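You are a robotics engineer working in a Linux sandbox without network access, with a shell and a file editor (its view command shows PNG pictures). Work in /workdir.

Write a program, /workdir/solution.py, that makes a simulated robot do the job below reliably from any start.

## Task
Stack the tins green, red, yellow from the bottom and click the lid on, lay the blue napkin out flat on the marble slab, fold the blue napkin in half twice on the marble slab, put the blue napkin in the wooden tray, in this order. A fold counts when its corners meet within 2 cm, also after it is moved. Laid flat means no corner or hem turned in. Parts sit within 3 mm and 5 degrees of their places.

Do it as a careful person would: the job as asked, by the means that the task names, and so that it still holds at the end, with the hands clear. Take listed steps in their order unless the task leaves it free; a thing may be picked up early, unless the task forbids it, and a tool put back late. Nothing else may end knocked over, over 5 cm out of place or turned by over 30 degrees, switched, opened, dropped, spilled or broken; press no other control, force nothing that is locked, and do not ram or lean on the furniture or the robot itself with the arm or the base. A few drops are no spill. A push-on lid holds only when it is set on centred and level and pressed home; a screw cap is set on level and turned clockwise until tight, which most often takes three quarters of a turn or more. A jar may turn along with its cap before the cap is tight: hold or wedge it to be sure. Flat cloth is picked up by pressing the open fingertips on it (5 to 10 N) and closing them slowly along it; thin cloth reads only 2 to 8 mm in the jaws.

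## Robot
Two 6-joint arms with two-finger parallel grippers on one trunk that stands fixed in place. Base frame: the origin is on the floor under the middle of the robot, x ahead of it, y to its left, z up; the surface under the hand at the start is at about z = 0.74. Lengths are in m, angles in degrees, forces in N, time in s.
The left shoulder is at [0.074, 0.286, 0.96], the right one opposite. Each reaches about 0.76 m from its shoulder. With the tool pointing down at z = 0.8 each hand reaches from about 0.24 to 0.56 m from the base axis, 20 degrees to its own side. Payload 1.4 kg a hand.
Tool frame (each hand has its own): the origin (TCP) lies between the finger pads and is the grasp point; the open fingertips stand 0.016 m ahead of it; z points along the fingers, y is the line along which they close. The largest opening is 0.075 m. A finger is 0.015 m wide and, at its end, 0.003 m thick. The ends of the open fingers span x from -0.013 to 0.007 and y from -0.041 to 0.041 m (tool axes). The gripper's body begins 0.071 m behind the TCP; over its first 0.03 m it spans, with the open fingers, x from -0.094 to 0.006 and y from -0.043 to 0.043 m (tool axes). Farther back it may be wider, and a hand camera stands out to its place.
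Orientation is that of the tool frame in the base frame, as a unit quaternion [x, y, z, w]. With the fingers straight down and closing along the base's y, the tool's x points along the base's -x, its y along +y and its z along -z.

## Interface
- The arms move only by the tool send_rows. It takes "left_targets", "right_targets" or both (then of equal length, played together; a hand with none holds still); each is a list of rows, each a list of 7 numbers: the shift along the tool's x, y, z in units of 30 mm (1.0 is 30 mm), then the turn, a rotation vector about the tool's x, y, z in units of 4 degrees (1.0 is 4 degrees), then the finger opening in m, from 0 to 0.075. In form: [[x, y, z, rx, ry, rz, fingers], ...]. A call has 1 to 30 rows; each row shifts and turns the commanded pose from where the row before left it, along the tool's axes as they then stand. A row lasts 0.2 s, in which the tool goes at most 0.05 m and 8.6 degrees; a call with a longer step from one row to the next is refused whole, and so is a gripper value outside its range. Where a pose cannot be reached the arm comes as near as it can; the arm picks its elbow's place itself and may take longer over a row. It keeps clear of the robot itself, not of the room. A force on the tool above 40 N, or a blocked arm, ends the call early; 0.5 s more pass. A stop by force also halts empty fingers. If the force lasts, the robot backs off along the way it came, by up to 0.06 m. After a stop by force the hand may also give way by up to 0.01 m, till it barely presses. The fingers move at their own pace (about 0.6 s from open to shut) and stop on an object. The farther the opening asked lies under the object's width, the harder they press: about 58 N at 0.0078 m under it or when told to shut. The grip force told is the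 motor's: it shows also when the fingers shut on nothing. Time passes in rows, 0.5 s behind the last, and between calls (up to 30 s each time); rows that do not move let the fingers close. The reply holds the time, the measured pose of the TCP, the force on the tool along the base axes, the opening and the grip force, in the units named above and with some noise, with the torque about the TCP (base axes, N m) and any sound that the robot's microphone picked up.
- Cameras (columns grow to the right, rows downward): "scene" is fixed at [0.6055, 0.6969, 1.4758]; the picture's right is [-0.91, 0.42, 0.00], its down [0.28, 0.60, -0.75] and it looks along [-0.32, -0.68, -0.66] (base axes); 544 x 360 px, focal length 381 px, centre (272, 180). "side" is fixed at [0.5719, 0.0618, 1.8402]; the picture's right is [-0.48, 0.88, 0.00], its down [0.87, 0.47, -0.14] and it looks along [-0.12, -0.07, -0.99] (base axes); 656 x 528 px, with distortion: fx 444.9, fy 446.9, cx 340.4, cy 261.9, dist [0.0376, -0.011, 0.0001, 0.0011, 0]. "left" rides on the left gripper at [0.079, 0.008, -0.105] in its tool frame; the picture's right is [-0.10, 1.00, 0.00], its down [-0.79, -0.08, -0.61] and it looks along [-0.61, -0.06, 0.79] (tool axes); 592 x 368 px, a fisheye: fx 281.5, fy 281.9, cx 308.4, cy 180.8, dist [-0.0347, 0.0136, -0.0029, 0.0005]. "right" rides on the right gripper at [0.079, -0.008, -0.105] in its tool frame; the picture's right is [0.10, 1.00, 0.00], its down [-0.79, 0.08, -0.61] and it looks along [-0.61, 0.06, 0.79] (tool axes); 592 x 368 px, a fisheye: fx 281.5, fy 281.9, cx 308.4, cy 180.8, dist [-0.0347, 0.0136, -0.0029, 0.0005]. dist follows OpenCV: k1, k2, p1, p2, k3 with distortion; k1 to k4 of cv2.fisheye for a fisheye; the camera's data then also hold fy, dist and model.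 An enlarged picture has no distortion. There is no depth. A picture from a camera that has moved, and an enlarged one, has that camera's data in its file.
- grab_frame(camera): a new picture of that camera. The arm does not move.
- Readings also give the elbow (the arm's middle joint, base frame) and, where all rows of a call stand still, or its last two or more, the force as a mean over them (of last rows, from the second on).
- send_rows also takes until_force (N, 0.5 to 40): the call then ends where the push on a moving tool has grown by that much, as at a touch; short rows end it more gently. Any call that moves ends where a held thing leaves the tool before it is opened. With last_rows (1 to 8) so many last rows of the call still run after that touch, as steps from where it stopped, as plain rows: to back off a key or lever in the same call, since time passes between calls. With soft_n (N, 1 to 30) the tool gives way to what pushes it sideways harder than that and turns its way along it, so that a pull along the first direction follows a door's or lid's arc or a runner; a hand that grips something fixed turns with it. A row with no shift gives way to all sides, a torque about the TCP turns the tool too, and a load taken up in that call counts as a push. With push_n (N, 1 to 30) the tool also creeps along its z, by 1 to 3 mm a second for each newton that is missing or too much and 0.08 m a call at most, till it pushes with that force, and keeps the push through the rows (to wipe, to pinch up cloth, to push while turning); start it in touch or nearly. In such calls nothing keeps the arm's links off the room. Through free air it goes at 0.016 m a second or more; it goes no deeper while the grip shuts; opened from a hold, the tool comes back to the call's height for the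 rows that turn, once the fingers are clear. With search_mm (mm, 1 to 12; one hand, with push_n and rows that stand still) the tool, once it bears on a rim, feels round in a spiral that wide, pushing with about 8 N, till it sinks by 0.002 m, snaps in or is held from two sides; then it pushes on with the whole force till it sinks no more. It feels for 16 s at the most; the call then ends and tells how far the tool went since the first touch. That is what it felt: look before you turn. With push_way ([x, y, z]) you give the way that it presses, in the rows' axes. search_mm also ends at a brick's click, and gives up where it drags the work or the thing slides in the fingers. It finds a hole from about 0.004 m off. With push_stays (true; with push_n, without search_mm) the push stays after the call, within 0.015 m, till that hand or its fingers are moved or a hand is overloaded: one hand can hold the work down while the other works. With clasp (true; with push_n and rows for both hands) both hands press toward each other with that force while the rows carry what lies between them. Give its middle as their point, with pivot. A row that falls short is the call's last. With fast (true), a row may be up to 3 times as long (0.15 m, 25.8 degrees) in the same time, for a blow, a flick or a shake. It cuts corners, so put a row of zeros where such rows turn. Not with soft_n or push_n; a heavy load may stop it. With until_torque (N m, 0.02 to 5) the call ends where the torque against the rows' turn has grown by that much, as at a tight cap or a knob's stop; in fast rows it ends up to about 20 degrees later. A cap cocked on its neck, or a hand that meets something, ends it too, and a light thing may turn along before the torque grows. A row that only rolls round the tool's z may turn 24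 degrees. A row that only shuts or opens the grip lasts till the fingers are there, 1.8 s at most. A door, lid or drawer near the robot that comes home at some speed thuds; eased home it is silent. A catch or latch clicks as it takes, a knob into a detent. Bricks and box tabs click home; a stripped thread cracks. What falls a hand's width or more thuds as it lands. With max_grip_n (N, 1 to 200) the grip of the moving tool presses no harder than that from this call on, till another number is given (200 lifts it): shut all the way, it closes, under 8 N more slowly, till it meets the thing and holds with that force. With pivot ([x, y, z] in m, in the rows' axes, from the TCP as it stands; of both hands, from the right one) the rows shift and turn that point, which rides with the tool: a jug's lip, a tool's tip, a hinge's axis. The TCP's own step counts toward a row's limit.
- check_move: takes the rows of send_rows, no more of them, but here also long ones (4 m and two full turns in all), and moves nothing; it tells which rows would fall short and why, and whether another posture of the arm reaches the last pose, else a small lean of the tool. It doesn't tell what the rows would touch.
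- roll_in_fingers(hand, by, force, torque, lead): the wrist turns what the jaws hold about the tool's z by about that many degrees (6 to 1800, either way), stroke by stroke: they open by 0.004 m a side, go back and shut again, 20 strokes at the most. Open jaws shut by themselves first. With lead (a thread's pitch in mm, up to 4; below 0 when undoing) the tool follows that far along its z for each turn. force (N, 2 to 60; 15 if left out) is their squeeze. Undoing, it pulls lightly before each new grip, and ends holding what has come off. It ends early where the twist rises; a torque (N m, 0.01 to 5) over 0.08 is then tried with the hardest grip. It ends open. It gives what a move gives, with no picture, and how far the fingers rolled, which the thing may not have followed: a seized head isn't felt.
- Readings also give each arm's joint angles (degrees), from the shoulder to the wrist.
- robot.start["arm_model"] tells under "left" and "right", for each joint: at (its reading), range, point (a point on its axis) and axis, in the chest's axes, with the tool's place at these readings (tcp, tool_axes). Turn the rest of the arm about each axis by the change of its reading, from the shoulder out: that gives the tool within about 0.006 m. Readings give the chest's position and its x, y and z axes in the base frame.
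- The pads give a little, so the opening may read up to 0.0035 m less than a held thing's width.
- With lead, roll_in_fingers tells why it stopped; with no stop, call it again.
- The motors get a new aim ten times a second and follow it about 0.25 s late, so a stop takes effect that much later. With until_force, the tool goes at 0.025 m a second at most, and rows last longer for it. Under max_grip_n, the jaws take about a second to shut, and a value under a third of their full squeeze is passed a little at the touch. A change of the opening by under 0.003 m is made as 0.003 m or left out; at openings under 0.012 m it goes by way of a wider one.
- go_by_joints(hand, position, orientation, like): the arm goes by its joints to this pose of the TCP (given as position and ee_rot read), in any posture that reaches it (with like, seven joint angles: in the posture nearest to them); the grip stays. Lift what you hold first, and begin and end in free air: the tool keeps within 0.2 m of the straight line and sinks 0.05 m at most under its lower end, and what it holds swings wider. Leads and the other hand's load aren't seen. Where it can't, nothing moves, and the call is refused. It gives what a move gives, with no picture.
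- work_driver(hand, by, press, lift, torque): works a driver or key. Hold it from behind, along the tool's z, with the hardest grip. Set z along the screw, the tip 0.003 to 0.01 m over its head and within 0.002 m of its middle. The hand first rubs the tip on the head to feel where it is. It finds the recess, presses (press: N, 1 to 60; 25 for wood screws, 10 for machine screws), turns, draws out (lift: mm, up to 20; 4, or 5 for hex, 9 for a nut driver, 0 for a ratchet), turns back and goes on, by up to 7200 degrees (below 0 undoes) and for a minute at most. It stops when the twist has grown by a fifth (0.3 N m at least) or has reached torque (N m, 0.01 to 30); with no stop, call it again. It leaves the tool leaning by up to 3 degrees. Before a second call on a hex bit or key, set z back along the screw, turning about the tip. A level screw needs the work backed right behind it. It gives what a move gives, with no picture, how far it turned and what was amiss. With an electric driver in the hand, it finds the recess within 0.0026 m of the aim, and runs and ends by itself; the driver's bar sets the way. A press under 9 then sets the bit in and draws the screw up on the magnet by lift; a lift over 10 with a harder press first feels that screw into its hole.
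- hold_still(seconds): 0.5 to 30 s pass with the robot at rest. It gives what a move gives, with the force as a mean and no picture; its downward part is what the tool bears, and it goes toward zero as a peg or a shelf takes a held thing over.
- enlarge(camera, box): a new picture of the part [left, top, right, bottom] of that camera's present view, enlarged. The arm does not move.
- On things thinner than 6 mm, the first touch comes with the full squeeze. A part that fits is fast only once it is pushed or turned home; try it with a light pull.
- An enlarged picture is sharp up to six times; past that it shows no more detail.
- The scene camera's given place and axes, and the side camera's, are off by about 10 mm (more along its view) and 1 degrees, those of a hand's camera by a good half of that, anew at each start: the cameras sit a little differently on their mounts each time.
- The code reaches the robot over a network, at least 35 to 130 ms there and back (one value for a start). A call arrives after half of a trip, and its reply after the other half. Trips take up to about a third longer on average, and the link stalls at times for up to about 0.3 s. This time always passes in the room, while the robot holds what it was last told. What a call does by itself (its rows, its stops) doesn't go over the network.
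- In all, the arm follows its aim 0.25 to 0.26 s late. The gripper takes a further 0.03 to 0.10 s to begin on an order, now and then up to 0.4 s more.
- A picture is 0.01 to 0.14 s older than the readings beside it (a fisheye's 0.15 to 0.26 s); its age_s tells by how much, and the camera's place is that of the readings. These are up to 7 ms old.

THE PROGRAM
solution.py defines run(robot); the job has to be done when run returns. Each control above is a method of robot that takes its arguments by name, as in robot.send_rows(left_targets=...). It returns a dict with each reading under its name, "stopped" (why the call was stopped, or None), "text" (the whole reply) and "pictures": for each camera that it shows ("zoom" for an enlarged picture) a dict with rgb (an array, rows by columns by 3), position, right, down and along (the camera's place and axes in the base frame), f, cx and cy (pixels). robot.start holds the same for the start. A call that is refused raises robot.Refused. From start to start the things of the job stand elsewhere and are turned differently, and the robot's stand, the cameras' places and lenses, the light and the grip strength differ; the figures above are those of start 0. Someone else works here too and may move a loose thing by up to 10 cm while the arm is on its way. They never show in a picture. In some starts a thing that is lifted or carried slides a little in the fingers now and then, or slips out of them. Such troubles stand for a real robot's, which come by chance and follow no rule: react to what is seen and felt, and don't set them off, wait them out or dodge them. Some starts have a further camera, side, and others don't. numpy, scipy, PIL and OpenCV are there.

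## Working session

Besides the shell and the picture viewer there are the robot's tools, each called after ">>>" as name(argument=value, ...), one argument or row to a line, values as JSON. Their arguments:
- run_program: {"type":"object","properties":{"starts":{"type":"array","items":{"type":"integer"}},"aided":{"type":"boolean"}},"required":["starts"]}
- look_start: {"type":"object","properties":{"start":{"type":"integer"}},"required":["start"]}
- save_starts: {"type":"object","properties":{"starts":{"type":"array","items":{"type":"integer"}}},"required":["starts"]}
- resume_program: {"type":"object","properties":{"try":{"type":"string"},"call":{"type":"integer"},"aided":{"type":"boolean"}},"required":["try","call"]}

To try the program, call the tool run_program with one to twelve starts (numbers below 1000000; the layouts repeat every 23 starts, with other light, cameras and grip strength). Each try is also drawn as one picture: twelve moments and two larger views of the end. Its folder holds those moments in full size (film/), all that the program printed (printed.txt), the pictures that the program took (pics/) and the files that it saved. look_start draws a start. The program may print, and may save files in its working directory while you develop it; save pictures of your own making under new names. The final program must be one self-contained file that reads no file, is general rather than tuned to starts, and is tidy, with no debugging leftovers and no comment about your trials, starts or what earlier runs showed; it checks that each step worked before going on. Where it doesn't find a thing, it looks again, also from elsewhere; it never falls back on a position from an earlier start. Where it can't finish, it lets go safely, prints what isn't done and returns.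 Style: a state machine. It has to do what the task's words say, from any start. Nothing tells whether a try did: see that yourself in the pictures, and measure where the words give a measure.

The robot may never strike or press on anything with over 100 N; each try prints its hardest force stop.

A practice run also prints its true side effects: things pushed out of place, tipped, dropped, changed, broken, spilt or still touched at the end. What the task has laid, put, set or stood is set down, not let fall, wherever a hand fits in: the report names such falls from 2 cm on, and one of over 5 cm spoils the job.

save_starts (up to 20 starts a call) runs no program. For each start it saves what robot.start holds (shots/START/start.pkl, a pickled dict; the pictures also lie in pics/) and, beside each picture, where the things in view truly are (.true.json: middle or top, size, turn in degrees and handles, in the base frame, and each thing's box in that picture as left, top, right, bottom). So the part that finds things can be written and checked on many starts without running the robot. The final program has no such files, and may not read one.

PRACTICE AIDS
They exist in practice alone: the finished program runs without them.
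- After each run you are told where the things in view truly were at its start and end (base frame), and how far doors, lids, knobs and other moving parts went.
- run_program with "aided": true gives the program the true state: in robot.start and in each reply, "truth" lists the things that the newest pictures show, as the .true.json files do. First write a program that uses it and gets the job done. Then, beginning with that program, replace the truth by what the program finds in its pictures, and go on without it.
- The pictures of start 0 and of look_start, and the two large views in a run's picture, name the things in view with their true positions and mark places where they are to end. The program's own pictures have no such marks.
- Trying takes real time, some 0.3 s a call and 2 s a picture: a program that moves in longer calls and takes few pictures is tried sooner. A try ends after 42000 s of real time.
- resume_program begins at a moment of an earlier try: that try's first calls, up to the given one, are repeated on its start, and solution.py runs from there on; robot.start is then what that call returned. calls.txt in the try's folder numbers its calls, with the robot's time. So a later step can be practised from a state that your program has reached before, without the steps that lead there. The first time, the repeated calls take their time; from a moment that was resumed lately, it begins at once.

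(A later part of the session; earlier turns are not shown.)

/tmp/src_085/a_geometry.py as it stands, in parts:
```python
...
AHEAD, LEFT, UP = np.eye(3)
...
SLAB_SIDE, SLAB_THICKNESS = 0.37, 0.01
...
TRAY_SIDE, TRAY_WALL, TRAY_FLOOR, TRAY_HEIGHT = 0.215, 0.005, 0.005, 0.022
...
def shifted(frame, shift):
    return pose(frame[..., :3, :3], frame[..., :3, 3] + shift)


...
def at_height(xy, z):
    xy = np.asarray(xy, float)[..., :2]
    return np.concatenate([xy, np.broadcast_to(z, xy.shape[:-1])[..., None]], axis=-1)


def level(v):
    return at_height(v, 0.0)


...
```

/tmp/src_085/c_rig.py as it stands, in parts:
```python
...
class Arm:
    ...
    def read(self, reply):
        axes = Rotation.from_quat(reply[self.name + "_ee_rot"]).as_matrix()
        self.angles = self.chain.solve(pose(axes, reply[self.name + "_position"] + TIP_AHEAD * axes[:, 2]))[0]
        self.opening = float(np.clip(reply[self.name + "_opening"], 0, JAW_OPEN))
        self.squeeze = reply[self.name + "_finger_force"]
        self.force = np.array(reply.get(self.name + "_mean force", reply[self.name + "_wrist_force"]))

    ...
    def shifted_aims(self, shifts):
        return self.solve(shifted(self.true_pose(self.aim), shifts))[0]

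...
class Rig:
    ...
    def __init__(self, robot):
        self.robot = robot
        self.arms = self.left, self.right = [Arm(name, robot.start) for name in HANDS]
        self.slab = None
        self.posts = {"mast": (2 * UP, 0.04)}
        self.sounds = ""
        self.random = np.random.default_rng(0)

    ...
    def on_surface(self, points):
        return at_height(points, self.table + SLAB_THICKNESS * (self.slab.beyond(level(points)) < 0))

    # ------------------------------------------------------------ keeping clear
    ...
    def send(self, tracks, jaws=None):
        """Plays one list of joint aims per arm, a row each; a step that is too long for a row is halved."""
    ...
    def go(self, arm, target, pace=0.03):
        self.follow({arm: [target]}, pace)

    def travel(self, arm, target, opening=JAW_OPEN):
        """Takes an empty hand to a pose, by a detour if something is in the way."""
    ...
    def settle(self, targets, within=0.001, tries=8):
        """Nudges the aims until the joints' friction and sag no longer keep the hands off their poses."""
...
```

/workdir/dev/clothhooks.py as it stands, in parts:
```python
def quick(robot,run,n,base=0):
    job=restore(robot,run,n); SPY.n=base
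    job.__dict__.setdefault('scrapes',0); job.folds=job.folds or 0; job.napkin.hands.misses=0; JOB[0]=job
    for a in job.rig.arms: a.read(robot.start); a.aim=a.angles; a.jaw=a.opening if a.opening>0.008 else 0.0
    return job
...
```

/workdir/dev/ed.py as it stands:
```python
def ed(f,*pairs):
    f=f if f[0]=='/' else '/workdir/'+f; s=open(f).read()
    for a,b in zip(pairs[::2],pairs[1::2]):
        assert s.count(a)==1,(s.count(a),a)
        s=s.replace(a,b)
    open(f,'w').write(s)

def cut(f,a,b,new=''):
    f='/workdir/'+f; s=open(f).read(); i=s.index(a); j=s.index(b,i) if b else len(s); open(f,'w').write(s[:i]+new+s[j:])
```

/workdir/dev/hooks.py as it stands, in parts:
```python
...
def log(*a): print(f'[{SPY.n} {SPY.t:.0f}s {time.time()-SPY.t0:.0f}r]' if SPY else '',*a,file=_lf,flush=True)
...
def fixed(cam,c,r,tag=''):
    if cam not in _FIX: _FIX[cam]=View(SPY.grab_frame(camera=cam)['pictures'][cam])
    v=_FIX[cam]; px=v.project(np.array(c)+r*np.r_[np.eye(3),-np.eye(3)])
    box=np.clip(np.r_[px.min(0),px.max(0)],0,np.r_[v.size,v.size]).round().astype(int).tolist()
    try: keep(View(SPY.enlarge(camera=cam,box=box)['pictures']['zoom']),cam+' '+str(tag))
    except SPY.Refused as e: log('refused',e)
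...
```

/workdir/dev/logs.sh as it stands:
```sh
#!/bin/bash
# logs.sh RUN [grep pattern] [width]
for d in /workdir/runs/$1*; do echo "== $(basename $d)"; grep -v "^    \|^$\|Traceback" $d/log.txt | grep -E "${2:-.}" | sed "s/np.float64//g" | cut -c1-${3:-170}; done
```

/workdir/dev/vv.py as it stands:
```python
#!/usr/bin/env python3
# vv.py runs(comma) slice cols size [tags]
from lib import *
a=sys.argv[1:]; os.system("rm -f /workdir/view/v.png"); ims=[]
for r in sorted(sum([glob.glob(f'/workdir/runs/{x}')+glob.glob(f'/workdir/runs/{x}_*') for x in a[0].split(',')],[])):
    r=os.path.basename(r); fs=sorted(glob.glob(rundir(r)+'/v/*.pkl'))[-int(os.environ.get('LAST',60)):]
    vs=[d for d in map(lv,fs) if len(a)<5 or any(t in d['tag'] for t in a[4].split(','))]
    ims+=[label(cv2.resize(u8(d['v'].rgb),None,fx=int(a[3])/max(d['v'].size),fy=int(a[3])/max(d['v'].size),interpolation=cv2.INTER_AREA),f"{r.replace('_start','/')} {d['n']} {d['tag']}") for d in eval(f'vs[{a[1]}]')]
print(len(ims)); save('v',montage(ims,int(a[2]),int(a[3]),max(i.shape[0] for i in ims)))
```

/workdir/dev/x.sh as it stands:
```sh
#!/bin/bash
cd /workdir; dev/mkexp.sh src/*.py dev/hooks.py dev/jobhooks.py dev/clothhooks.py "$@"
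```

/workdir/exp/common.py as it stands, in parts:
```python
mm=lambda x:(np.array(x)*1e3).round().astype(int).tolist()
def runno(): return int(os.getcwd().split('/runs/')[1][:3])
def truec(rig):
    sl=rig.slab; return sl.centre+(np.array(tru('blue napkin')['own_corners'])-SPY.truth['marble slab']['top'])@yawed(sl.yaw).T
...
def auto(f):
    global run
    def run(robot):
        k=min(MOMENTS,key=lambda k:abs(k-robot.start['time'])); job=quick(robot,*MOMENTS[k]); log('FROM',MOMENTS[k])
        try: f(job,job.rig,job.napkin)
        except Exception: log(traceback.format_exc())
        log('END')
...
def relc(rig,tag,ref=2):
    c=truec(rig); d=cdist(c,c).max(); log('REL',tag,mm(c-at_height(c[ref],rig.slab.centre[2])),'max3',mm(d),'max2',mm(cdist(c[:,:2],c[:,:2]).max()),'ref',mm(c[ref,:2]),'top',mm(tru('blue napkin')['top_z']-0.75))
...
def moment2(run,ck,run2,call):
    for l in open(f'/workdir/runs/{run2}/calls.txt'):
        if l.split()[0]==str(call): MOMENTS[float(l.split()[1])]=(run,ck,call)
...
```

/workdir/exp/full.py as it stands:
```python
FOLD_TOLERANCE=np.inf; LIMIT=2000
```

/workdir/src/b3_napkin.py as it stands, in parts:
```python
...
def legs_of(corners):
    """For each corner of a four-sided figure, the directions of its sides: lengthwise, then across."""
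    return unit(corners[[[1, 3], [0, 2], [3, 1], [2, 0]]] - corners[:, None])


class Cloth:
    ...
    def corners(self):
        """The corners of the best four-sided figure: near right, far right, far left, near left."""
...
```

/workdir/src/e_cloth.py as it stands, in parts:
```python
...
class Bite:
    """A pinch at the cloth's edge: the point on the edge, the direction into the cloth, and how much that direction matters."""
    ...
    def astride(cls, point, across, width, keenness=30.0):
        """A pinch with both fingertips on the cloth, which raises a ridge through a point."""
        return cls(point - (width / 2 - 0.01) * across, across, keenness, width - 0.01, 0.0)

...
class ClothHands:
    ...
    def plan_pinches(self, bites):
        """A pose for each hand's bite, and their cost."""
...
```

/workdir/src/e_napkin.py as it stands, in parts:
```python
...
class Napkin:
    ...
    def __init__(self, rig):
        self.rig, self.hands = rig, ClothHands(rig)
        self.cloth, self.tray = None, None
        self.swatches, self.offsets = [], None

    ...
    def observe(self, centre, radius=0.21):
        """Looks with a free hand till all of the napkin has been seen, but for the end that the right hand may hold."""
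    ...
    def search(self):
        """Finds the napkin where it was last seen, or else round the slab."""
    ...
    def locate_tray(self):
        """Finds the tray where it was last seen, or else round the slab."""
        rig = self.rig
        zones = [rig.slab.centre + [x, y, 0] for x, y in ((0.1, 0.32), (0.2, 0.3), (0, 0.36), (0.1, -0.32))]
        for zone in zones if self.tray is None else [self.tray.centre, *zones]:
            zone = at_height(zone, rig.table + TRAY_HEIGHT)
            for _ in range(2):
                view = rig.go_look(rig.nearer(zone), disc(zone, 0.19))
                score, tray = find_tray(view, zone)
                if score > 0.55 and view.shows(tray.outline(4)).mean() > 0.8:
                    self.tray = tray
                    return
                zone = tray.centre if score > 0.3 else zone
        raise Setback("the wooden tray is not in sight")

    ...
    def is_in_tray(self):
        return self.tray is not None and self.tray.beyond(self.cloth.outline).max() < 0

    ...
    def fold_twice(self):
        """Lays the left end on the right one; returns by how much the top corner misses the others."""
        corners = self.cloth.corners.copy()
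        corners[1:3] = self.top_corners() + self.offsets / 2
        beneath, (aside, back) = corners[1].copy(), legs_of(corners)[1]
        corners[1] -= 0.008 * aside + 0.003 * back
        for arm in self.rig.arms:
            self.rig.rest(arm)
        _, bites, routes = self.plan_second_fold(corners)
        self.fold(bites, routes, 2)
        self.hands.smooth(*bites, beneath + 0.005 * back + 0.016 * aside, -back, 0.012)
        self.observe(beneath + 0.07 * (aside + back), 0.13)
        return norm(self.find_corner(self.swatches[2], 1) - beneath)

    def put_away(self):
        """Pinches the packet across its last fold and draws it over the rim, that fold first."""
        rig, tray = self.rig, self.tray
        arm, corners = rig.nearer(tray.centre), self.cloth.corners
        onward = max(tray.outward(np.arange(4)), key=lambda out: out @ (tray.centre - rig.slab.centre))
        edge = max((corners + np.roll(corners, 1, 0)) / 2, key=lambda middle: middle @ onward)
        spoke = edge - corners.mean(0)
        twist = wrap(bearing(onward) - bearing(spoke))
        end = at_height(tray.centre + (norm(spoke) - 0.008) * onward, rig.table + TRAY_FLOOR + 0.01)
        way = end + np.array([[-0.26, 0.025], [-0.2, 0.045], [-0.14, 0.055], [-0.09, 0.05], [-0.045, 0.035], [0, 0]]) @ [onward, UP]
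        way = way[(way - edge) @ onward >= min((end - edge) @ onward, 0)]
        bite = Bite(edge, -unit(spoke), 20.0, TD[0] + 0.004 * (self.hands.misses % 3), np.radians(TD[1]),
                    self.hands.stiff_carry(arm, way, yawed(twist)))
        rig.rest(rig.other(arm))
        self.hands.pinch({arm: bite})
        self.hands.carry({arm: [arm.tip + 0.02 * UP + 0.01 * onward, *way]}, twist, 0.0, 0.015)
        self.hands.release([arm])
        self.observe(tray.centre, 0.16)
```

>>> resume_program(
  try="103_start15",
  call=360,
  aided=true,
)

```text
start 15: the program ran to its end; ended at 531 s after 21 calls; force stops 0; side effects: none; picture: runs/108_start15/film.png
truly, at the start (base frame, m): green tiffin tin middle [0.295, 0.54, 0.763], turned -90.0 degrees; red tiffin tin middle [0.307, 0.056, 0.763], turned -113.0 degrees; yellow tiffin tin middle [0.277, 0.66, 0.763], turned 119.0 degrees; tiffin lid middle [0.272, -0.083, 0.754], turned 131.0 degrees; blue napkin middle [0.556, 0.024, 0.76], its own corners [[0.559, 0.053, 0.741], [0.631, -0.002, 0.742], [0.59, 0.061, 0.778], [0.464, 0.024, 0.741]], 21% lying open; marble slab top [0.41, 0.29, 0.75], turned -90.0 degrees; lunch tray top [0.468, 0.6, 0.745], turned -89.0 degrees; wooden tray middle [0.468, 0.6, 0.751], turned -89.0 degrees
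truly, at the end (base frame, m): green tiffin tin middle [0.295, 0.54, 0.763], turned -90.0 degrees; red tiffin tin middle [0.295, 0.541, 0.803], turned -43.0 degrees; yellow tiffin tin middle [0.295, 0.542, 0.843], turned 121.0 degrees; tiffin lid middle [0.295, 0.542, 0.874], turned -148.0 degrees; blue napkin middle [0.458, 0.591, 0.748], its own corners [[0.532, 0.511, 0.746], [0.531, 0.521, 0.759], [0.525, 0.515, 0.746], [0.522, 0.507, 0.746]], 26% lying open; marble slab top [0.41, 0.29, 0.75], turned -90.0 degrees; lunch tray top [0.468, 0.6, 0.745], turned -89.0 degrees; wooden tray middle [0.468, 0.6, 0.751], turned -89.0 degrees
```

```bash
cd /workdir && for r in 106 107 108; do dev/logs.sh $r "drawn|release at|REL|SETB|Err" 170; done; cd dev; python3 vv.py 106,107,108 : 4 420 scene
```

```text
== 106_start15
[363 503s 3r] REL start [[7, -2, 1], [1, -2, 14], [0, 0, 1], [-4, -7, 1]] max3 15 max2 12 ref [564, 153] top 29
[370 512s 37r]   release at [0.3]
[372 516s 51r]   drawn [('left', 24.5, [-5, -14, 75], 'yaw 5 z [ 0.3  -0.15 -0.94]')]
== 107_start15
[363 503s 3r] REL start [[7, -2, 1], [1, -2, 14], [0, 0, 1], [-4, -7, 1]] max3 15 max2 12 ref [564, 153] top 29
[369 512s 48r]   drawn [('left', 1.0, [10, -10, 3], 'yaw 3 z [ 0.22 -0.02 -0.97]')]
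[371 512s 51r] REL pinched [[8, -2, 1], [2, 2, 15], [0, 0, 1], [-4, -7, 1]] max3 18 max2 13 ref [562, 152] top 27
[373 521s 149r]   release at [1.0]
[382 531s 182r] REL tray [[6, -4, -4], [6, 12, 8], [0, 0, -4], [-4, -8, -4]] max3 25 max2 22 ref [528, 521] top 21
== 108_start15
[363 503s 3r] REL start [[7, -2, 1], [1, -2, 14], [0, 0, 1], [-4, -7, 1]] max3 15 max2 12 ref [564, 153] top 29
[368 511s 33r]   drawn [('left', 2.8, [8, -16, 4], 'yaw 5 z [ 0.32 -0.09 -0.94]')]
[370 511s 35r] REL pinched [[7, -2, 1], [3, 3, 15], [0, 0, 1], [-4, -8, 1]] max3 19 max2 13 ref [562, 141] top 27
[372 520s 78r]   release at [1.8]
[381 531s 96r] REL tray [[7, -4, -4], [6, 6, 9], [0, 0, -4], [-3, -8, -4]] max3 21 max2 17 ref [525, 517] top 22
4
```

View /workdir/view/v.png

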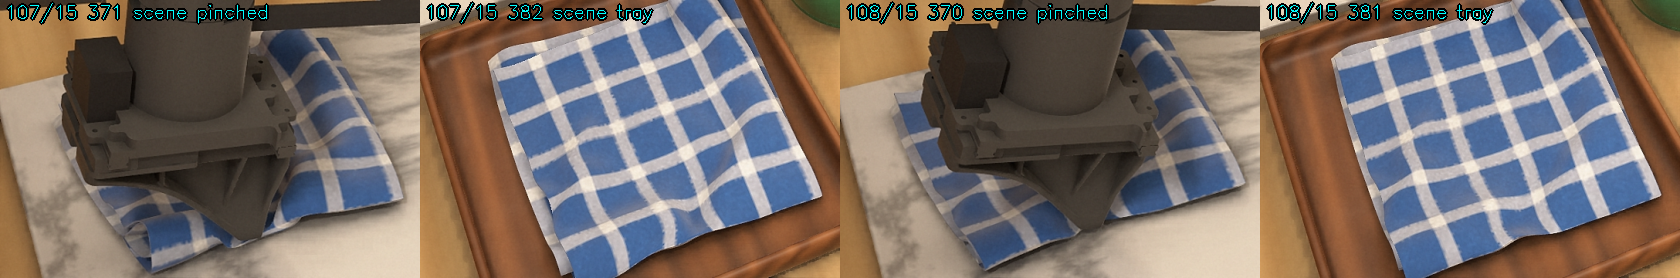

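```bash
cd /workdir && grep -n "class Square" -A32 src/*.py | cut -d- -f3- | head -60; python3 - <<'EOF'
import sys,re; sys.path.insert(0,'dev')
from ed import *
ed('src/c_rig.py','        self.slab = None\n        self.posts','        self.slab, self.tray = None, None\n        self.posts',
'''        return at_height(points, self.table + SLAB_THICKNESS * (self.slab.beyond(level(points)) < 0))
''','''        heights = SLAB_THICKNESS * (self.slab.beyond(level(points)) < 0)
        if self.tray is not None:
            beyond = self.tray.beyond(level(points))
            heights = np.select([beyond < -TRAY_WALL, beyond < 0], [TRAY_FLOOR, TRAY_HEIGHT], heights)
        return at_height(points, self.table + heights)
''')
s=open('src/e_napkin.py').read()
s=s.replace('        self.cloth, self.tray = None, None\n        self.swatches, self.offsets = [], None','        self.cloth, self.swatches, self.offsets = None, [], None')
s=s.replace('zones if self.tray is None else [self.tray.centre','zones if rig.tray is None else [rig.tray.centre').replace('self.tray = tray','rig.tray = tray')
s=s.replace('return self.tray is not None and self.tray.beyond','return self.rig.tray.beyond').replace('self.rig, self.tray','self.rig, self.rig.tray')
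s=s.replace('TD[0] + 0.004','0.022 + 0.003').replace('np.radians(TD[1])','np.radians(8)')
open('src/e_napkin.py','w').write(s)
ed('dev/jobhooks.py',"job.__dict__.setdefault('scrapes',0);","job.__dict__.setdefault('scrapes',0); job.rig.__dict__.setdefault('tray',getattr(job.napkin,'tray',None));")
EOF
cat > exp/k.py <<'EOF'
FOLD_TOLERANCE=np.inf
moment2('099_start15',364,'108_start15',381)
def f(job,rig,n):
    r=runno(); arm=rig.left; h=n.hands
    n.observe(rig.tray.centre,0.16); relc(rig,'start')
    aside,back=legs_of(n.cloth.corners)[1]; corner=n.cloth.corners[1]; log(mm(corner-truec(rig)[2]))
    for z,ins,d in [(0.009,(0.03,0.03),(0,-0.01)),(0.006,(0.03,0.03),(0,-0.01)),(0.006,(0.03,0.03),(0,0.01)),(0.006,(0.03,0.03),(-0.01,0)),(0.006,(0.03,0.03),(0.01,0)),(0.004,(0.03,0.03),(0,-0.01)),(0.004,(0.03,0.03),(0,0.01)),(0.006,(0.015,0.015),(0,-0.01)),(0.006,(0.015,0.015),(0,0.01))]:
        spot=corner+ins[0]*aside+ins[1]*back; d=np.r_[d,0]
        p=shifted(h.plan_pinches({arm:Bite.astride(spot,-back,0.0)})[0][arm],z*UP)
        rig.travel(arm,shifted(p,0.03*UP),0.0); rig.go(arm,shifted(p,0.012*UP),0.01); rig.settle({arm:shifted(p,0.012*UP)},0.001,3)
        rig.send({arm:arm.shifted_aims(-0.012*UP*np.array([[0.5],[1]]))}); rig.settle({arm:p},0.001,2); a=arm.tip
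        rig.send({arm:arm.shifted_aims(d*np.array([[0.5],[1]]))}); rig.settle({arm:shifted(p,d)},0.001,2); b=arm.tip
        rig.go(arm,shifted(p,d+0.03*UP),0.01)
        relc(rig,f'{z} {ins} {mm(d)} {mm(a-p[:3,3])} {mm(b-a)}')
    fixed('scene',n.cloth.centre,0.1,'tray')
auto(f)
EOF
dev/x.sh exp/common.py exp/k.py && python3 -c "import solution"
```

```text
src/a_geometry.py:154:class Square:
    """A level square, given by the middle of its top."""
    centre: np.ndarray
    yaw: float
    side: float

    def outward(self, index):
        return heading(self.yaw + np.asarray(index) * np.pi / 2)

    def outline(self, per_side=1):
        sides, shares = combinations(np.arange(4), np.linspace(-1, 1, per_side, endpoint=False))
        return self.centre + self.side / 2 * (self.outward(sides) + shares[:, None] * self.outward(sides + 1))

    def beyond(self, points):
        """How far points lie outside of the square, seen from above."""
        return np.abs((points - self.centre) @ self.outward([0, 1]).T).max(-1) - self.side / 2


# ---------------------------------------------------------------- arm kinematics

class Chain:
    """One arm up to the point between its fingertips: a turret, three parallel hinges, a yaw and a roll."""

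    def __init__(self, model, chest):
        used = [i for i, axis in enumerate(model["axis"]) if norm(axis) > 0.5]
        self.home = np.radians(model["at"])[used]
        self.limits = np.radians(model["range"])[used]
        self.points = apply(chest, model["point"])[used]
        self.axes = unit(np.array(model["axis"])[used] @ chest[:3, :3].T)
        tool_axes = turn(rotvec_of(np.array(model["tool_axes"]).T))
        self.tool = chest @ pose(tool_axes, model["tcp"] + TIP_AHEAD * tool_axes[:, 2])
        self.foot = self.points[0]
        along = np.linalg.lstsq(np.c_[self.axes[4], -self.axes[5]], self.points[5] - self.points[4], rcond=None)[0]Traceback (most recent call last):
  File "<stdin>", line 17, in <module>
  File "/workdir/dev/ed.py", line 4, in ed
    assert s.count(a)==1,(s.count(a),a)
           ^^^^^^^^^^^^^
AssertionError: (0, "job.__dict__.setdefault('scrapes',0);")
```

>>> resume_program(
  try="108_start15",
  call=381,
  aided=true,
)

```text
start 15: the program ran to its end; ended at 531 s after 0 calls; force stops 0; side effects: none; picture: runs/109_start15/film.png
truly, at the start (base frame, m): green tiffin tin middle [0.295, 0.54, 0.763], turned -90.0 degrees; red tiffin tin middle [0.307, 0.056, 0.763], turned -113.0 degrees; yellow tiffin tin middle [0.277, 0.66, 0.763], turned 119.0 degrees; tiffin lid middle [0.272, -0.083, 0.754], turned 131.0 degrees; blue napkin middle [0.556, 0.024, 0.76], its own corners [[0.559, 0.053, 0.741], [0.631, -0.002, 0.742], [0.59, 0.061, 0.778], [0.464, 0.024, 0.741]], 21% lying open; marble slab top [0.41, 0.29, 0.75], turned -90.0 degrees; lunch tray top [0.468, 0.6, 0.745], turned -89.0 degrees; wooden tray middle [0.468, 0.6, 0.751], turned -89.0 degrees
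truly, at the end (base frame, m): green tiffin tin middle [0.295, 0.54, 0.763], turned -90.0 degrees; red tiffin tin middle [0.295, 0.541, 0.803], turned -43.0 degrees; yellow tiffin tin middle [0.295, 0.542, 0.843], turned 121.0 degrees; tiffin lid middle [0.295, 0.542, 0.874], turned -148.0 degrees; blue napkin middle [0.458, 0.591, 0.748], its own corners [[0.532, 0.511, 0.746], [0.531, 0.521, 0.759], [0.525, 0.515, 0.746], [0.522, 0.507, 0.746]], 26% lying open; marble slab top [0.41, 0.29, 0.75], turned -90.0 degrees; lunch tray top [0.468, 0.6, 0.745], turned -89.0 degrees; wooden tray middle [0.468, 0.6, 0.751], turned -89.0 degrees
```

```bash
cd /workdir && for r in 109; do dev/logs.sh $r "\] \[|drawn|release at|REL|SETB|Err" 200; done
```

```text
== 109_start15
AttributeError: 'Rig' object has no attribute 'tray'
```

```bash
cd /workdir && python3 - <<'EOF'
import sys,re; sys.path.insert(0,'dev')
from ed import *
ed('dev/clothhooks.py',"job.__dict__.setdefault('scrapes',0);","job.__dict__.setdefault('scrapes',0); job.rig.__dict__.setdefault('tray',getattr(job.napkin,'tray',None));")
EOF
dev/x.sh exp/common.py exp/k.py && python3 -c "import solution"
```

```text
(no output)
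```

>>> resume_program(
  try="108_start15",
  call=381,
  aided=true,
)

```text
start 15: the program ran to its end; ended at 630 s after 109 calls; force stops 0; side effects: none; picture: runs/110_start15/film.png
truly, at the start (base frame, m): green tiffin tin middle [0.295, 0.54, 0.763], turned -90.0 degrees; red tiffin tin middle [0.307, 0.056, 0.763], turned -113.0 degrees; yellow tiffin tin middle [0.277, 0.66, 0.763], turned 119.0 degrees; tiffin lid middle [0.272, -0.083, 0.754], turned 131.0 degrees; blue napkin middle [0.556, 0.024, 0.76], its own corners [[0.559, 0.053, 0.741], [0.631, -0.002, 0.742], [0.59, 0.061, 0.778], [0.464, 0.024, 0.741]], 21% lying open; marble slab top [0.41, 0.29, 0.75], turned -90.0 degrees; lunch tray top [0.468, 0.6, 0.745], turned -89.0 degrees; wooden tray middle [0.468, 0.6, 0.751], turned -89.0 degrees
truly, at the end (base frame, m): green tiffin tin middle [0.295, 0.54, 0.763], turned -90.0 degrees; red tiffin tin middle [0.295, 0.541, 0.803], turned -43.0 degrees; yellow tiffin tin middle [0.295, 0.542, 0.843], turned 121.0 degrees; tiffin lid middle [0.295, 0.542, 0.874], turned -148.0 degrees; blue napkin middle [0.46, 0.583, 0.748], its own corners [[0.531, 0.5, 0.746], [0.525, 0.503, 0.759], [0.524, 0.505, 0.746], [0.52, 0.498, 0.746]], 26% lying open; marble slab top [0.41, 0.29, 0.75], turned -90.0 degrees; lunch tray top [0.468, 0.6, 0.745], turned -89.0 degrees; wooden tray middle [0.468, 0.6, 0.751], turned -89.0 degrees
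```

```bash
cd /workdir && for r in 110; do dev/logs.sh $r "\] \[|drawn|release at|REL|SETB|Err" 200; done
```

```text
== 110_start15
[384 534s 3r] REL start [[7, -4, -4], [6, 6, 9], [0, 0, -4], [-3, -8, -4]] max3 21 max2 17 ref [525, 517] top 22
[384 534s 3r] [8, -6, -1]
[396 547s 26r] REL 0.009 (0.03, 0.03) [0, -10, 0] [-1, 0, -1] [1, -10, 0] [[7, -4, -4], [6, 2, 11], [0, 0, -4], [-3, -7, -4]] max3 20 max2 13 ref [523, 513] top 20
[408 558s 53r] REL 0.006 (0.03, 0.03) [0, -10, 0] [-1, -2, 0] [-1, -10, 1] [[6, -5, -4], [5, 1, 11], [0, 0, -4], [-3, -5, -4]] max3 18 max2 10 ref [521, 505] top 20
[420 568s 80r] REL 0.006 (0.03, 0.03) [0, 10, 0] [0, 0, -1] [0, 11, 1] [[7, -4, -4], [7, 3, 9], [0, 0, -4], [-4, -6, -4]] max3 19 max2 14 ref [521, 506] top 20
[432 579s 105r] REL 0.006 (0.03, 0.03) [-10, 0, 0] [0, 0, -2] [-14, -1, 1] [[6, -4, -4], [0, 2, 11], [0, 0, -4], [-4, -4, -4]] max3 17 max2 10 ref [518, 504] top 21
[443 589s 126r] REL 0.006 (0.03, 0.03) [10, 0, 0] [0, -1, 0] [10, 1, -1] [[7, -5, -4], [2, 0, 10], [0, 0, -4], [-4, -6, -4]] max3 16 max2 11 ref [524, 506] top 20
[455 600s 163r] REL 0.004 (0.03, 0.03) [0, -10, 0] [0, 0, 0] [0, -11, 0] [[7, 2, -3], [-2, 1, 19], [0, 0, -4], [-3, -1, -4]] max3 24 max2 10 ref [523, 501] top 20
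[465 610s 185r] REL 0.004 (0.03, 0.03) [0, 10, 0] [1, 0, 1] [0, 10, 0] [[6, -5, -4], [1, -1, 10], [0, 0, -4], [-4, -7, -4]] max3 16 max2 10 ref [525, 508] top 20
[477 620s 217r] REL 0.006 (0.015, 0.015) [0, -10, 0] [1, 0, 0] [-3, -12, 0] [[8, -4, -4], [-1, -5, 11], [0, 0, -4], [-3, -5, -4]] max3 18 max2 11 ref [523, 505] top 19
[488 630s 238r] REL 0.006 (0.015, 0.015) [0, 10, 0] [0, 1, 0] [0, 9, 0] [[7, -5, -4], [1, -2, 9], [0, 0, -4], [-4, -7, -4]] max3 15 max2 11 ref [524, 507] top 19
```

```bash
cd /workdir && python3 - <<'EOF'
import sys,re; sys.path.insert(0,'dev')
from ed import *
ed('src/e_napkin.py',"corners[1] -= 0.008 * aside + 0.003 * back","corners[1] -= 0.005 * aside + 0.007 * back")
EOF
cp -r src /tmp/src_110; dev/x.sh exp/common.py exp/full.py && python3 -c "import solution"
```

```text
(no output)
```

>>> run_program(
  starts=[21,23,27,28,30,32,33,34,36,39,40,41],
  aided=true,
)

```text
start 21: the program ran to its end; ended at 724 s after 476 calls; force stops 0; side effects: none; picture: runs/111_start21/film.png
truly, at the start (base frame, m): green tiffin tin middle [0.298, 0.258, 0.763], turned -71.0 degrees; red tiffin tin middle [0.297, -0.259, 0.763], turned -85.0 degrees; yellow tiffin tin middle [0.254, 0.412, 0.763], turned 57.0 degrees; tiffin lid middle [0.408, -0.4, 0.754], turned 131.0 degrees; blue napkin middle [0.534, -0.387, 0.76], its own corners [[0.531, -0.342, 0.741], [0.628, -0.4, 0.741], [0.582, -0.347, 0.774], [0.443, -0.37, 0.75]], 19% lying open; marble slab top [0.41, -0.01, 0.75], turned -90.0 degrees; lunch tray top [0.485, 0.318, 0.745], turned -89.0 degrees; wooden tray middle [0.485, 0.318, 0.751], turned -89.0 degrees
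truly, at the end (base frame, m): green tiffin tin middle [0.299, 0.31, 0.763], turned -71.0 degrees; red tiffin tin middle [0.3, 0.31, 0.803], turned 50.0 degrees; yellow tiffin tin middle [0.3, 0.31, 0.843], turned 54.0 degrees; tiffin lid middle [0.3, 0.31, 0.874], turned -85.0 degrees; blue napkin middle [0.483, 0.321, 0.749], its own corners [[0.555, 0.245, 0.749], [0.554, 0.234, 0.751], [0.557, 0.26, 0.75], [0.551, 0.245, 0.749]], 26% lying open; marble slab top [0.41, -0.01, 0.75], turned -90.0 degrees; lunch tray top [0.485, 0.325, 0.745], turned -91.0 degrees; wooden tray middle [0.485, 0.325, 0.751], turned -91.0 degrees

start 23: the program ran to its end; ended at 664 s after 452 calls; force stops 0; side effects: lunch napkin is still touched; picture: runs/111_start23/film.png
truly, at the start (base frame, m): green tiffin tin middle [0.337, 0.206, 0.763], turned 160.0 degrees; red tiffin tin middle [0.405, -0.297, 0.763], turned -81.0 degrees; yellow tiffin tin middle [0.341, 0.346, 0.763], turned -42.0 degrees; tiffin lid middle [0.407, -0.416, 0.754], turned 176.0 degrees; blue napkin middle [0.556, -0.423, 0.765], its own corners [[0.573, -0.392, 0.741], [0.646, -0.455, 0.744], [0.631, -0.39, 0.747], [0.474, -0.369, 0.741]], 16% lying open; marble slab top [0.46, -0.06, 0.75], turned -90.0 degrees; lunch tray top [0.535, 0.251, 0.745], turned -89.0 degrees; wooden tray middle [0.535, 0.251, 0.751], turned -89.0 degrees
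truly, at the end (base frame, m): green tiffin tin middle [0.337, 0.206, 0.763], turned 159.0 degrees; red tiffin tin middle [0.337, 0.207, 0.803], turned 10.0 degrees; yellow tiffin tin middle [0.338, 0.207, 0.843], turned -44.0 degrees; tiffin lid middle [0.338, 0.207, 0.874], turned -112.0 degrees; blue napkin middle [0.387, -0.339, 0.751], its own corners [[0.4, -0.265, 0.743], [0.412, -0.489, 0.768], [0.503, -0.267, 0.745], [0.373, -0.146, 0.76]], 51% lying open; marble slab top [0.46, -0.06, 0.75], turned -90.0 degrees; lunch tray top [0.535, 0.251, 0.745], turned -89.0 degrees

start 27: the program ran to its end; ended at 770 s after 502 calls; force stops 0; side effects: none; picture: runs/111_start27/film.png
truly, at the start (base frame, m): green tiffin tin middle [0.297, 0.412, 0.763], turned 11.0 degrees; red tiffin tin middle [0.221, -0.09, 0.763], turned -88.0 degrees; yellow tiffin tin middle [0.266, 0.525, 0.763], turned 1.0 degrees; tiffin lid middle [0.248, -0.215, 0.754], turned 120.0 degrees; blue napkin middle [0.47, -0.148, 0.764], its own corners [[0.456, -0.116, 0.741], [0.556, -0.129, 0.741], [0.475, -0.092, 0.743], [0.381, -0.144, 0.748]], 15% lying open; marble slab top [0.36, 0.14, 0.75], turned -90.0 degrees; lunch tray top [0.509, 0.459, 0.745], turned -96.0 degrees; wooden tray middle [0.509, 0.459, 0.751], turned -96.0 degrees
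truly, at the end (base frame, m): green tiffin tin middle [0.23, 0.386, 0.763], turned 10.0 degrees; red tiffin tin middle [0.23, 0.386, 0.803], turned -18.0 degrees; yellow tiffin tin middle [0.231, 0.387, 0.843], turned 5.0 degrees; tiffin lid middle [0.231, 0.387, 0.874], turned 168.0 degrees; blue napkin middle [0.372, 0.131, 0.752], its own corners [[0.532, 0.281, 0.751], [0.515, -0.033, 0.751], [0.249, -0.017, 0.751], [0.223, 0.282, 0.751]], 91% lying open; marble slab top [0.36, 0.14, 0.75], turned -90.0 degrees; lunch tray top [0.509, 0.459, 0.745], turned -96.0 degrees

start 28: the program ran to its end; ended at 639 s after 435 calls; force stops 0; side effects: none; picture: runs/111_start28/film.png
truly, at the start (base frame, m): green tiffin tin middle [0.27, 0.437, 0.763], turned 123.0 degrees; red tiffin tin middle [0.344, -0.074, 0.763], turned -98.0 degrees; yellow tiffin tin middle [0.278, 0.566, 0.763], turned -89.0 degrees; tiffin lid middle [0.375, -0.193, 0.754], turned -13.0 degrees; blue napkin middle [0.513, -0.114, 0.762], its own corners [[0.524, -0.086, 0.741], [0.611, -0.138, 0.744], [0.543, -0.067, 0.755], [0.422, -0.077, 0.741]], 18% lying open; marble slab top [0.41, 0.19, 0.75], turned -90.0 degrees; lunch tray top [0.51, 0.513, 0.745], turned -84.0 degrees; wooden tray middle [0.51, 0.513, 0.751], turned -84.0 degrees
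truly, at the end (base frame, m): green tiffin tin middle [0.27, 0.438, 0.763], turned 125.0 degrees; red tiffin tin middle [0.27, 0.439, 0.803], turned -18.0 degrees; yellow tiffin tin middle [0.27, 0.439, 0.843], turned -87.0 degrees; tiffin lid middle [0.27, 0.439, 0.874], turned 127.0 degrees; blue napkin middle [0.502, 0.095, 0.754], its own corners [[0.596, 0.03, 0.759], [0.569, 0.028, 0.751], [0.568, 0.026, 0.751], [0.584, 0.027, 0.758]], 28% lying open; marble slab top [0.41, 0.19, 0.75], turned -90.0 degrees; lunch tray top [0.51, 0.513, 0.745], turned -84.0 degrees

start 30: the program ran to its end; ended at 612 s after 373 calls; force stops 0; side effects: lunch napkin is still touched; picture: runs/111_start30/film.png
truly, at the start (base frame, m): green tiffin tin middle [0.336, 0.523, 0.763], turned 39.0 degrees; red tiffin tin middle [0.386, 0.044, 0.763], turned -122.0 degrees; yellow tiffin tin middle [0.346, 0.654, 0.763], turned -77.0 degrees; tiffin lid middle [0.442, -0.085, 0.754], turned 172.0 degrees; blue napkin middle [0.638, 0.003, 0.763], its own corners [[0.634, 0.024, 0.741], [0.712, -0.054, 0.741], [0.673, 0.046, 0.741], [0.528, 0.056, 0.742]], 17% lying open; marble slab top [0.46, 0.29, 0.75], turned -90.0 degrees; lunch tray top [0.53, 0.602, 0.745], turned -90.0 degrees; wooden tray middle [0.53, 0.602, 0.751], turned -90.0 degrees
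truly, at the end (base frame, m): green tiffin tin middle [0.337, 0.524, 0.763], turned 40.0 degrees; red tiffin tin middle [0.337, 0.524, 0.803], turned -46.0 degrees; yellow tiffin tin middle [0.336, 0.524, 0.843], turned -75.0 degrees; tiffin lid middle [0.336, 0.524, 0.874], turned -116.0 degrees; blue napkin middle [0.419, -0.175, 0.751], its own corners [[0.52, -0.089, 0.741], [0.391, -0.37, 0.759], [0.302, -0.145, 0.753], [0.426, -0.009, 0.741]], 38% lying open; marble slab top [0.46, 0.29, 0.75], turned -90.0 degrees; lunch tray top [0.53, 0.602, 0.745], turned -90.0 degrees

start 32: the program ran to its end; ended at 734 s after 447 calls; force stops 0; side effects: none; picture: runs/111_start32/film.png
truly, at the start (base frame, m): green tiffin tin middle [0.247, 0.169, 0.763], turned -90.0 degrees; red tiffin tin middle [0.252, -0.31, 0.763], turned -76.0 degrees; yellow tiffin tin middle [0.269, 0.29, 0.763], turned 128.0 degrees; tiffin lid middle [0.21, -0.449, 0.754], turned -61.0 degrees; blue napkin middle [0.487, -0.407, 0.765], its own corners [[0.482, -0.379, 0.741], [0.581, -0.429, 0.741], [0.509, -0.363, 0.752], [0.408, -0.371, 0.741]], 16% lying open; marble slab top [0.36, -0.06, 0.75], turned -90.0 degrees; lunch tray top [0.497, 0.27, 0.745], turned -90.0 degrees; wooden tray middle [0.497, 0.27, 0.751], turned -90.0 degrees
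truly, at the end (base frame, m): green tiffin tin middle [0.247, 0.169, 0.763], turned -90.0 degrees; red tiffin tin middle [0.247, 0.169, 0.803], turned 4.0 degrees; yellow tiffin tin middle [0.246, 0.169, 0.843], turned 122.0 degrees; tiffin lid middle [0.246, 0.169, 0.874], turned 10.0 degrees; blue napkin middle [0.39, -0.083, 0.752], its own corners [[0.242, 0.078, 0.76], [0.247, -0.215, 0.75], [0.54, -0.242, 0.755], [0.54, 0.065, 0.758]], 94% lying open; marble slab top [0.36, -0.06, 0.75], turned -90.0 degrees; lunch tray top [0.497, 0.27, 0.745], turned -90.0 degrees; wooden tray middle [0.497, 0.27, 0.751], turned -90.0 degrees

start 33: the program ran to its end; ended at 613 s after 376 calls; force stops 0; side effects: lunch napkin is still touched; picture: runs/111_start33/film.png
truly, at the start (base frame, m): green tiffin tin middle [0.289, 0.556, 0.763], turned -116.0 degrees; red tiffin tin middle [0.35, 0.052, 0.763], turned 179.0 degrees; yellow tiffin tin middle [0.296, 0.68, 0.763], turned 89.0 degrees; tiffin lid middle [0.334, -0.09, 0.754], turned 110.0 degrees; blue napkin middle [0.542, 0.022, 0.764], its own corners [[0.541, 0.05, 0.741], [0.631, -0.001, 0.741], [0.584, 0.057, 0.775], [0.444, 0.034, 0.74]], 18% lying open; marble slab top [0.41, 0.29, 0.75], turned -90.0 degrees; lunch tray top [0.497, 0.612, 0.745], turned -94.0 degrees; wooden tray middle [0.497, 0.612, 0.751], turned -94.0 degrees
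truly, at the end (base frame, m): green tiffin tin middle [0.289, 0.557, 0.763], turned -115.0 degrees; red tiffin tin middle [0.289, 0.558, 0.803], turned -111.0 degrees; yellow tiffin tin middle [0.289, 0.559, 0.843], turned 91.0 degrees; tiffin lid middle [0.289, 0.559, 0.874], turned -177.0 degrees; blue napkin middle [0.342, -0.187, 0.753], its own corners [[0.412, -0.135, 0.752], [0.354, -0.387, 0.748], [0.359, -0.149, 0.743], [0.389, -0.001, 0.744]], 40% lying open; marble slab top [0.41, 0.29, 0.75], turned -90.0 degrees; lunch tray top [0.497, 0.612, 0.745], turned -94.0 degrees

start 34: the program ran to its end; ended at 792 s after 511 calls; force stops 0; side effects: none; picture: runs/111_start34/film.png
truly, at the start (base frame, m): green tiffin tin middle [0.204, 0.473, 0.763], turned -143.0 degrees; red tiffin tin middle [0.229, 0.002, 0.763], turned -90.0 degrees; yellow tiffin tin middle [0.226, 0.633, 0.763], turned -52.0 degrees; tiffin lid middle [0.257, -0.121, 0.754], turned 158.0 degrees; blue napkin middle [0.496, -0.026, 0.765], its own corners [[0.506, 0.001, 0.741], [0.571, -0.073, 0.741], [0.549, 0.01, 0.747], [0.41, -0.006, 0.741]], 17% lying open; marble slab top [0.36, 0.24, 0.75], turned -90.0 degrees; lunch tray top [0.44, 0.571, 0.745], turned -89.0 degrees; wooden tray middle [0.44, 0.571, 0.751], turned -89.0 degrees
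truly, at the end (base frame, m): green tiffin tin middle [0.254, 0.5, 0.763], turned -143.0 degrees; red tiffin tin middle [0.255, 0.499, 0.803], turned -16.0 degrees; yellow tiffin tin middle [0.256, 0.5, 0.843], turned -52.0 degrees; tiffin lid middle [0.256, 0.5, 0.874], turned -119.0 degrees; blue napkin middle [0.455, 0.2, 0.755], its own corners [[0.516, 0.091, 0.756], [0.525, 0.099, 0.76], [0.522, 0.124, 0.762], [0.538, 0.304, 0.752]], 32% lying open; marble slab top [0.36, 0.24, 0.75], turned -90.0 degrees; lunch tray top [0.44, 0.571, 0.745], turned -89.0 degrees

start 36: the program ran to its end; ended at 1168 s after 964 calls; force stops 0; side effects: none; picture: runs/111_start36/film.png
truly, at the start (base frame, m): green tiffin tin middle [0.344, 0.324, 0.763], turned 1.0 degrees; red tiffin tin middle [0.42, -0.194, 0.763], turned -97.0 degrees; yellow tiffin tin middle [0.334, 0.442, 0.763], turned 91.0 degrees; tiffin lid middle [0.413, -0.317, 0.754], turned -72.0 degrees; blue napkin middle [0.613, -0.252, 0.764], its own corners [[0.629, -0.228, 0.741], [0.708, -0.301, 0.741], [0.673, -0.215, 0.741], [0.505, -0.163, 0.741]], 18% lying open; marble slab top [0.46, 0.04, 0.75], turned -90.0 degrees; lunch tray top [0.536, 0.368, 0.745], turned -86.0 degrees; wooden tray middle [0.536, 0.368, 0.751], turned -86.0 degrees
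truly, at the end (base frame, m): green tiffin tin middle [0.344, 0.324, 0.763], turned 1.0 degrees; red tiffin tin middle [0.42, -0.194, 0.763], turned -97.0 degrees; yellow tiffin tin middle [0.334, 0.442, 0.763], turned 91.0 degrees; tiffin lid middle [0.413, -0.317, 0.754], turned -72.0 degrees; blue napkin middle [0.613, -0.252, 0.764], its own corners [[0.629, -0.228, 0.741], [0.708, -0.301, 0.741], [0.673, -0.215, 0.741], [0.505, -0.163, 0.741]], 18% lying open; marble slab top [0.46, 0.04, 0.75], turned -90.0 degrees; lunch tray top [0.536, 0.368, 0.745], turned -86.0 degrees; wooden tray middle [0.536, 0.368, 0.751], turned -86.0 degrees

start 39: the program ran to its end; ended at 703 s after 469 calls; force stops 0; side effects: lunch napkin is still touched; picture: runs/111_start39/film.png
truly, at the start (base frame, m): green tiffin tin middle [0.371, 0.25, 0.763], turned -7.0 degrees; red tiffin tin middle [0.416, -0.266, 0.763], turned -91.0 degrees; yellow tiffin tin middle [0.41, 0.374, 0.763], turned -74.0 degrees; tiffin lid middle [0.402, -0.387, 0.754], turned -3.0 degrees; blue napkin middle [0.613, -0.363, 0.764], its own corners [[0.617, -0.33, 0.741], [0.698, -0.381, 0.742], [0.666, -0.309, 0.741], [0.546, -0.318, 0.741]], 14% lying open; marble slab top [0.51, -0.01, 0.75], turned -90.0 degrees; lunch tray top [0.589, 0.312, 0.745], turned -90.0 degrees; wooden tray middle [0.589, 0.312, 0.751], turned -90.0 degrees
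truly, at the end (base frame, m): green tiffin tin middle [0.371, 0.249, 0.763], turned -6.0 degrees; red tiffin tin middle [0.372, 0.248, 0.803], turned 46.0 degrees; yellow tiffin tin middle [0.373, 0.249, 0.843], turned -80.0 degrees; tiffin lid middle [0.373, 0.249, 0.874], turned 68.0 degrees; blue napkin middle [0.457, -0.336, 0.757], its own corners [[0.427, -0.247, 0.741], [0.447, -0.429, 0.774], [0.423, -0.363, 0.767], [0.502, -0.167, 0.763]], 25% lying open; marble slab top [0.51, -0.01, 0.75], turned -90.0 degrees; lunch tray top [0.589, 0.312, 0.745], turned -90.0 degrees

start 40: the program ran to its end; ended at 777 s after 485 calls; force stops 0; side effects: none; picture: runs/111_start40/film.png
truly, at the start (base frame, m): green tiffin tin middle [0.399, 0.152, 0.763], turned -108.0 degrees; red tiffin tin middle [0.382, -0.341, 0.763], turned -87.0 degrees; yellow tiffin tin middle [0.355, 0.289, 0.763], turned -124.0 degrees; tiffin lid middle [0.452, -0.467, 0.754], turned 94.0 degrees; blue napkin middle [0.628, -0.393, 0.762], its own corners [[0.625, -0.359, 0.741], [0.715, -0.406, 0.741], [0.668, -0.347, 0.76], [0.572, -0.343, 0.741]], 15% lying open; marble slab top [0.51, -0.11, 0.75], turned -90.0 degrees; lunch tray top [0.606, 0.217, 0.745], turned -86.0 degrees
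truly, at the end (base frame, m): green tiffin tin middle [0.349, 0.167, 0.763], turned -108.0 degrees; red tiffin tin middle [0.348, 0.167, 0.803], turned -42.0 degrees; yellow tiffin tin middle [0.349, 0.166, 0.843], turned -124.0 degrees; tiffin lid middle [0.349, 0.166, 0.874], turned 166.0 degrees; blue napkin middle [0.518, -0.109, 0.752], its own corners [[0.672, 0.048, 0.751], [0.662, -0.243, 0.772], [0.364, -0.262, 0.751], [0.393, -0.007, 0.751]], 93% lying open; marble slab top [0.51, -0.11, 0.75], turned -90.0 degrees; lunch tray top [0.606, 0.217, 0.745], turned -86.0 degrees

start 41: the program ran to its end; ended at 997 s after 647 calls; force stops 0; side effects: none; picture: runs/111_start41/film.png
truly, at the start (base frame, m): green tiffin tin middle [0.232, 0.295, 0.763], turned -96.0 degrees; red tiffin tin middle [0.221, -0.193, 0.763], turned -179.0 degrees; yellow tiffin tin middle [0.234, 0.445, 0.763], turned -97.0 degrees; tiffin lid middle [0.317, -0.34, 0.754], turned 124.0 degrees; blue napkin middle [0.504, -0.268, 0.762], its own corners [[0.514, -0.252, 0.741], [0.584, -0.334, 0.741], [0.559, -0.218, 0.741], [0.412, -0.189, 0.759]], 18% lying open; marble slab top [0.36, 0.04, 0.75], turned -90.0 degrees; lunch tray top [0.44, 0.366, 0.745], turned -91.0 degrees; wooden tray middle [0.44, 0.366, 0.751], turned -91.0 degrees
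truly, at the end (base frame, m): green tiffin tin middle [0.233, 0.295, 0.763], turned -96.0 degrees; red tiffin tin middle [0.233, 0.296, 0.803], turned -167.0 degrees; yellow tiffin tin middle [0.234, 0.296, 0.843], turned -107.0 degrees; tiffin lid middle [0.234, 0.296, 0.874], turned -137.0 degrees; blue napkin middle [0.446, 0.362, 0.749], its own corners [[0.531, 0.295, 0.752], [0.521, 0.284, 0.749], [0.514, 0.297, 0.747], [0.521, 0.296, 0.746]], 27% lying open; marble slab top [0.36, 0.04, 0.75], turned -90.0 degrees; lunch tray top [0.44, 0.366, 0.745], turned -91.0 degrees; wooden tray middle [0.44, 0.366, 0.751], turned -91.0 degrees
```

```bash
cd /workdir; cat > dev/seq.py <<'EOF'
#!/usr/bin/env python3
import sys,glob,re,os
for d in sorted(sum([glob.glob(f'/workdir/runs/{r}*') for r in sys.argv[1].split(',')],[])):
    out=[]
    for l in open(d+'/log.txt'):
        m=re.match(r'\[(\d+) (\d+)s (\d+)r\]',l)
        if m: n,t,r=m.groups()
        if 'STATE ->' in l:
            s=l.split()[-1]
            if s not in('move_part','stretch'): out.append(f'{s}@{n}')
        elif 'SETBACK' in l: out.append('!'+re.search(r'\(.(.*?).\) \[',l).group(1)[-95:].replace('the arm was stopped: ','').replace('; the commanded pose is now the measured one','')[-45:]+'!')
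        elif 'Error' in l: out.append(l.strip()[:80])
    print(os.path.basename(d),f'{t}s {r}r:',' '.join(out))
EOF
chmod +x dev/seq.py; dev/seq.py 111
```

```text
111_start21 723s 1789r: find_parts@72 !the green part is not where it was! find_parts@84 find_napkin@263 draw_out@267 draw_out@302 lay_flat@340 fold_once@360 fold_twice@391 !the cloth did not come up between the fingers! find_napkin@411 fold_twice@416 put_away@453 done@475
111_start23 664s 2011r: find_parts@72 find_napkin@279 draw_out@283 !the napkin cannot be pinched there! find_napkin@302 draw_out@306 draw_out@336 !the napkin slipped from the fingers! find_napkin@344 draw_out@347 !the cloth did not come up between the fingers! find_napkin@373 draw_out@377 draw_out@413 !the cloth did not come up between the fingers! find_napkin@421 draw_out@424 ! 6 (right hand): the held thing left the tool! find_napkin@432 draw_out@435 if time.time()-SPY.t0>LIMIT and not j.folds: raise TimeoutError('dev limit') TimeoutError: dev limit
111_start27 770s 2046r: find_parts@72 !the green part is not where it was! find_parts@88 find_napkin@248 draw_out@252 draw_out@283 lay_flat@315 scrape@334 scrape@356 scrape@378 lay_flat@401 scrape@418 scrape@439 scrape@461 lay_flat@482 scrape@502 if time.time()-SPY.t0>LIMIT and not j.folds: raise TimeoutError('dev limit') TimeoutError: dev limit
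111_start28 639s 1655r: find_parts@71 find_napkin@254 draw_out@258 draw_out@290 lay_flat@325 fold_once@345 fold_twice@372 !the cloth did not come up between the fingers! find_napkin@389 fold_twice@396 draw_out@434
111_start30 612s 2015r: find_parts@72 find_napkin@225 draw_out@229 draw_out@257 draw_out@289 fetch@319 find_napkin@328 draw_out@331 draw_out@358 if time.time()-SPY.t0>LIMIT and not j.folds: raise TimeoutError('dev limit') TimeoutError: dev limit
111_start32 734s 2146r: find_parts@72 find_napkin@295 draw_out@299 !the cloth did not come up between the fingers! find_napkin@308 draw_out@311 draw_out@341 draw_out@372 draw_out@399 lay_flat@428 centre@447 if time.time()-SPY.t0>LIMIT and not j.folds: raise TimeoutError('dev limit') TimeoutError: dev limit
111_start33 612s 2132r: find_parts@71 find_napkin@226 draw_out@230 draw_out@265 !the cloth did not come up between the fingers! find_napkin@290 draw_out@300 draw_out@332 draw_out@362 if time.time()-SPY.t0>LIMIT and not j.folds: raise TimeoutError('dev limit') TimeoutError: dev limit
111_start34 792s 2164r: find_parts@72 !the green part is not where it was! find_parts@84 find_napkin@219 draw_out@223 draw_out@254 draw_out@285 lay_flat@319 scrape@339 fold_once@361 centre@387 fold_twice@403 !the cloth did not come up between the fingers! find_napkin@419 centre@423 fold_twice@437 !the cloth did not come up between the fingers! find_napkin@450 fold_twice@457 !the cloth did not come up between the fingers! find_napkin@472 fold_twice@476 draw_out@511 if time.time()-SPY.t0>LIMIT and not j.folds: raise TimeoutError('dev limit') TimeoutError: dev limit
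111_start36 1168s 1190r: !the right fingertips cannot be made out! calibrate@80 !the right fingertips cannot be made out! calibrate@161 !the right fingertips cannot be made out! calibrate@241 !the right fingertips cannot be made out! calibrate@321 !the right fingertips cannot be made out! calibrate@401 !the right fingertips cannot be made out! calibrate@481 !the right fingertips cannot be made out! calibrate@561 !the right fingertips cannot be made out! calibrate@642 !the right fingertips cannot be made out! calibrate@722 !the right fingertips cannot be made out! calibrate@803 !the right fingertips cannot be made out! calibrate@883 !the right fingertips cannot be made out! calibrate@964
111_start39 703s 2237r: find_parts@71 find_napkin@322 draw_out@326 !the napkin cannot be pinched there! find_napkin@344 draw_out@348 draw_out@378 !the napkin cannot be pinched there! find_napkin@397 draw_out@404 draw_out@432 !the napkin cannot be pinched there! find_napkin@451 draw_out@455 if time.time()-SPY.t0>LIMIT and not j.folds: raise TimeoutError('dev limit') TimeoutError: dev limit
111_start40 777s 2182r: find_parts@71 !the green part is not where it was! find_parts@121 find_napkin@295 draw_out@299 !the napkin cannot be pinched there! find_napkin@318 draw_out@322 draw_out@354 !the napkin cannot be pinched there! find_napkin@379 draw_out@383 !the napkin cannot be pinched there! find_napkin@402 draw_out@406 !the napkin cannot be pinched there! find_napkin@425 draw_out@429 lay_flat@464 scrape@485 if time.time()-SPY.t0>LIMIT and not j.folds: raise TimeoutError('dev limit') TimeoutError: dev limit
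111_start41 996s 2421r: find_parts@71 find_napkin@277 draw_out@281 draw_out@311 lay_flat@349 scrape@367 scrape@389 centre@412 scrape@426 centre@449 centre@463 centre@477 centre@491 lay_flat@505 fold_once@525 centre@554 centre@569 fold_twice@586 put_away@624 done@646
```

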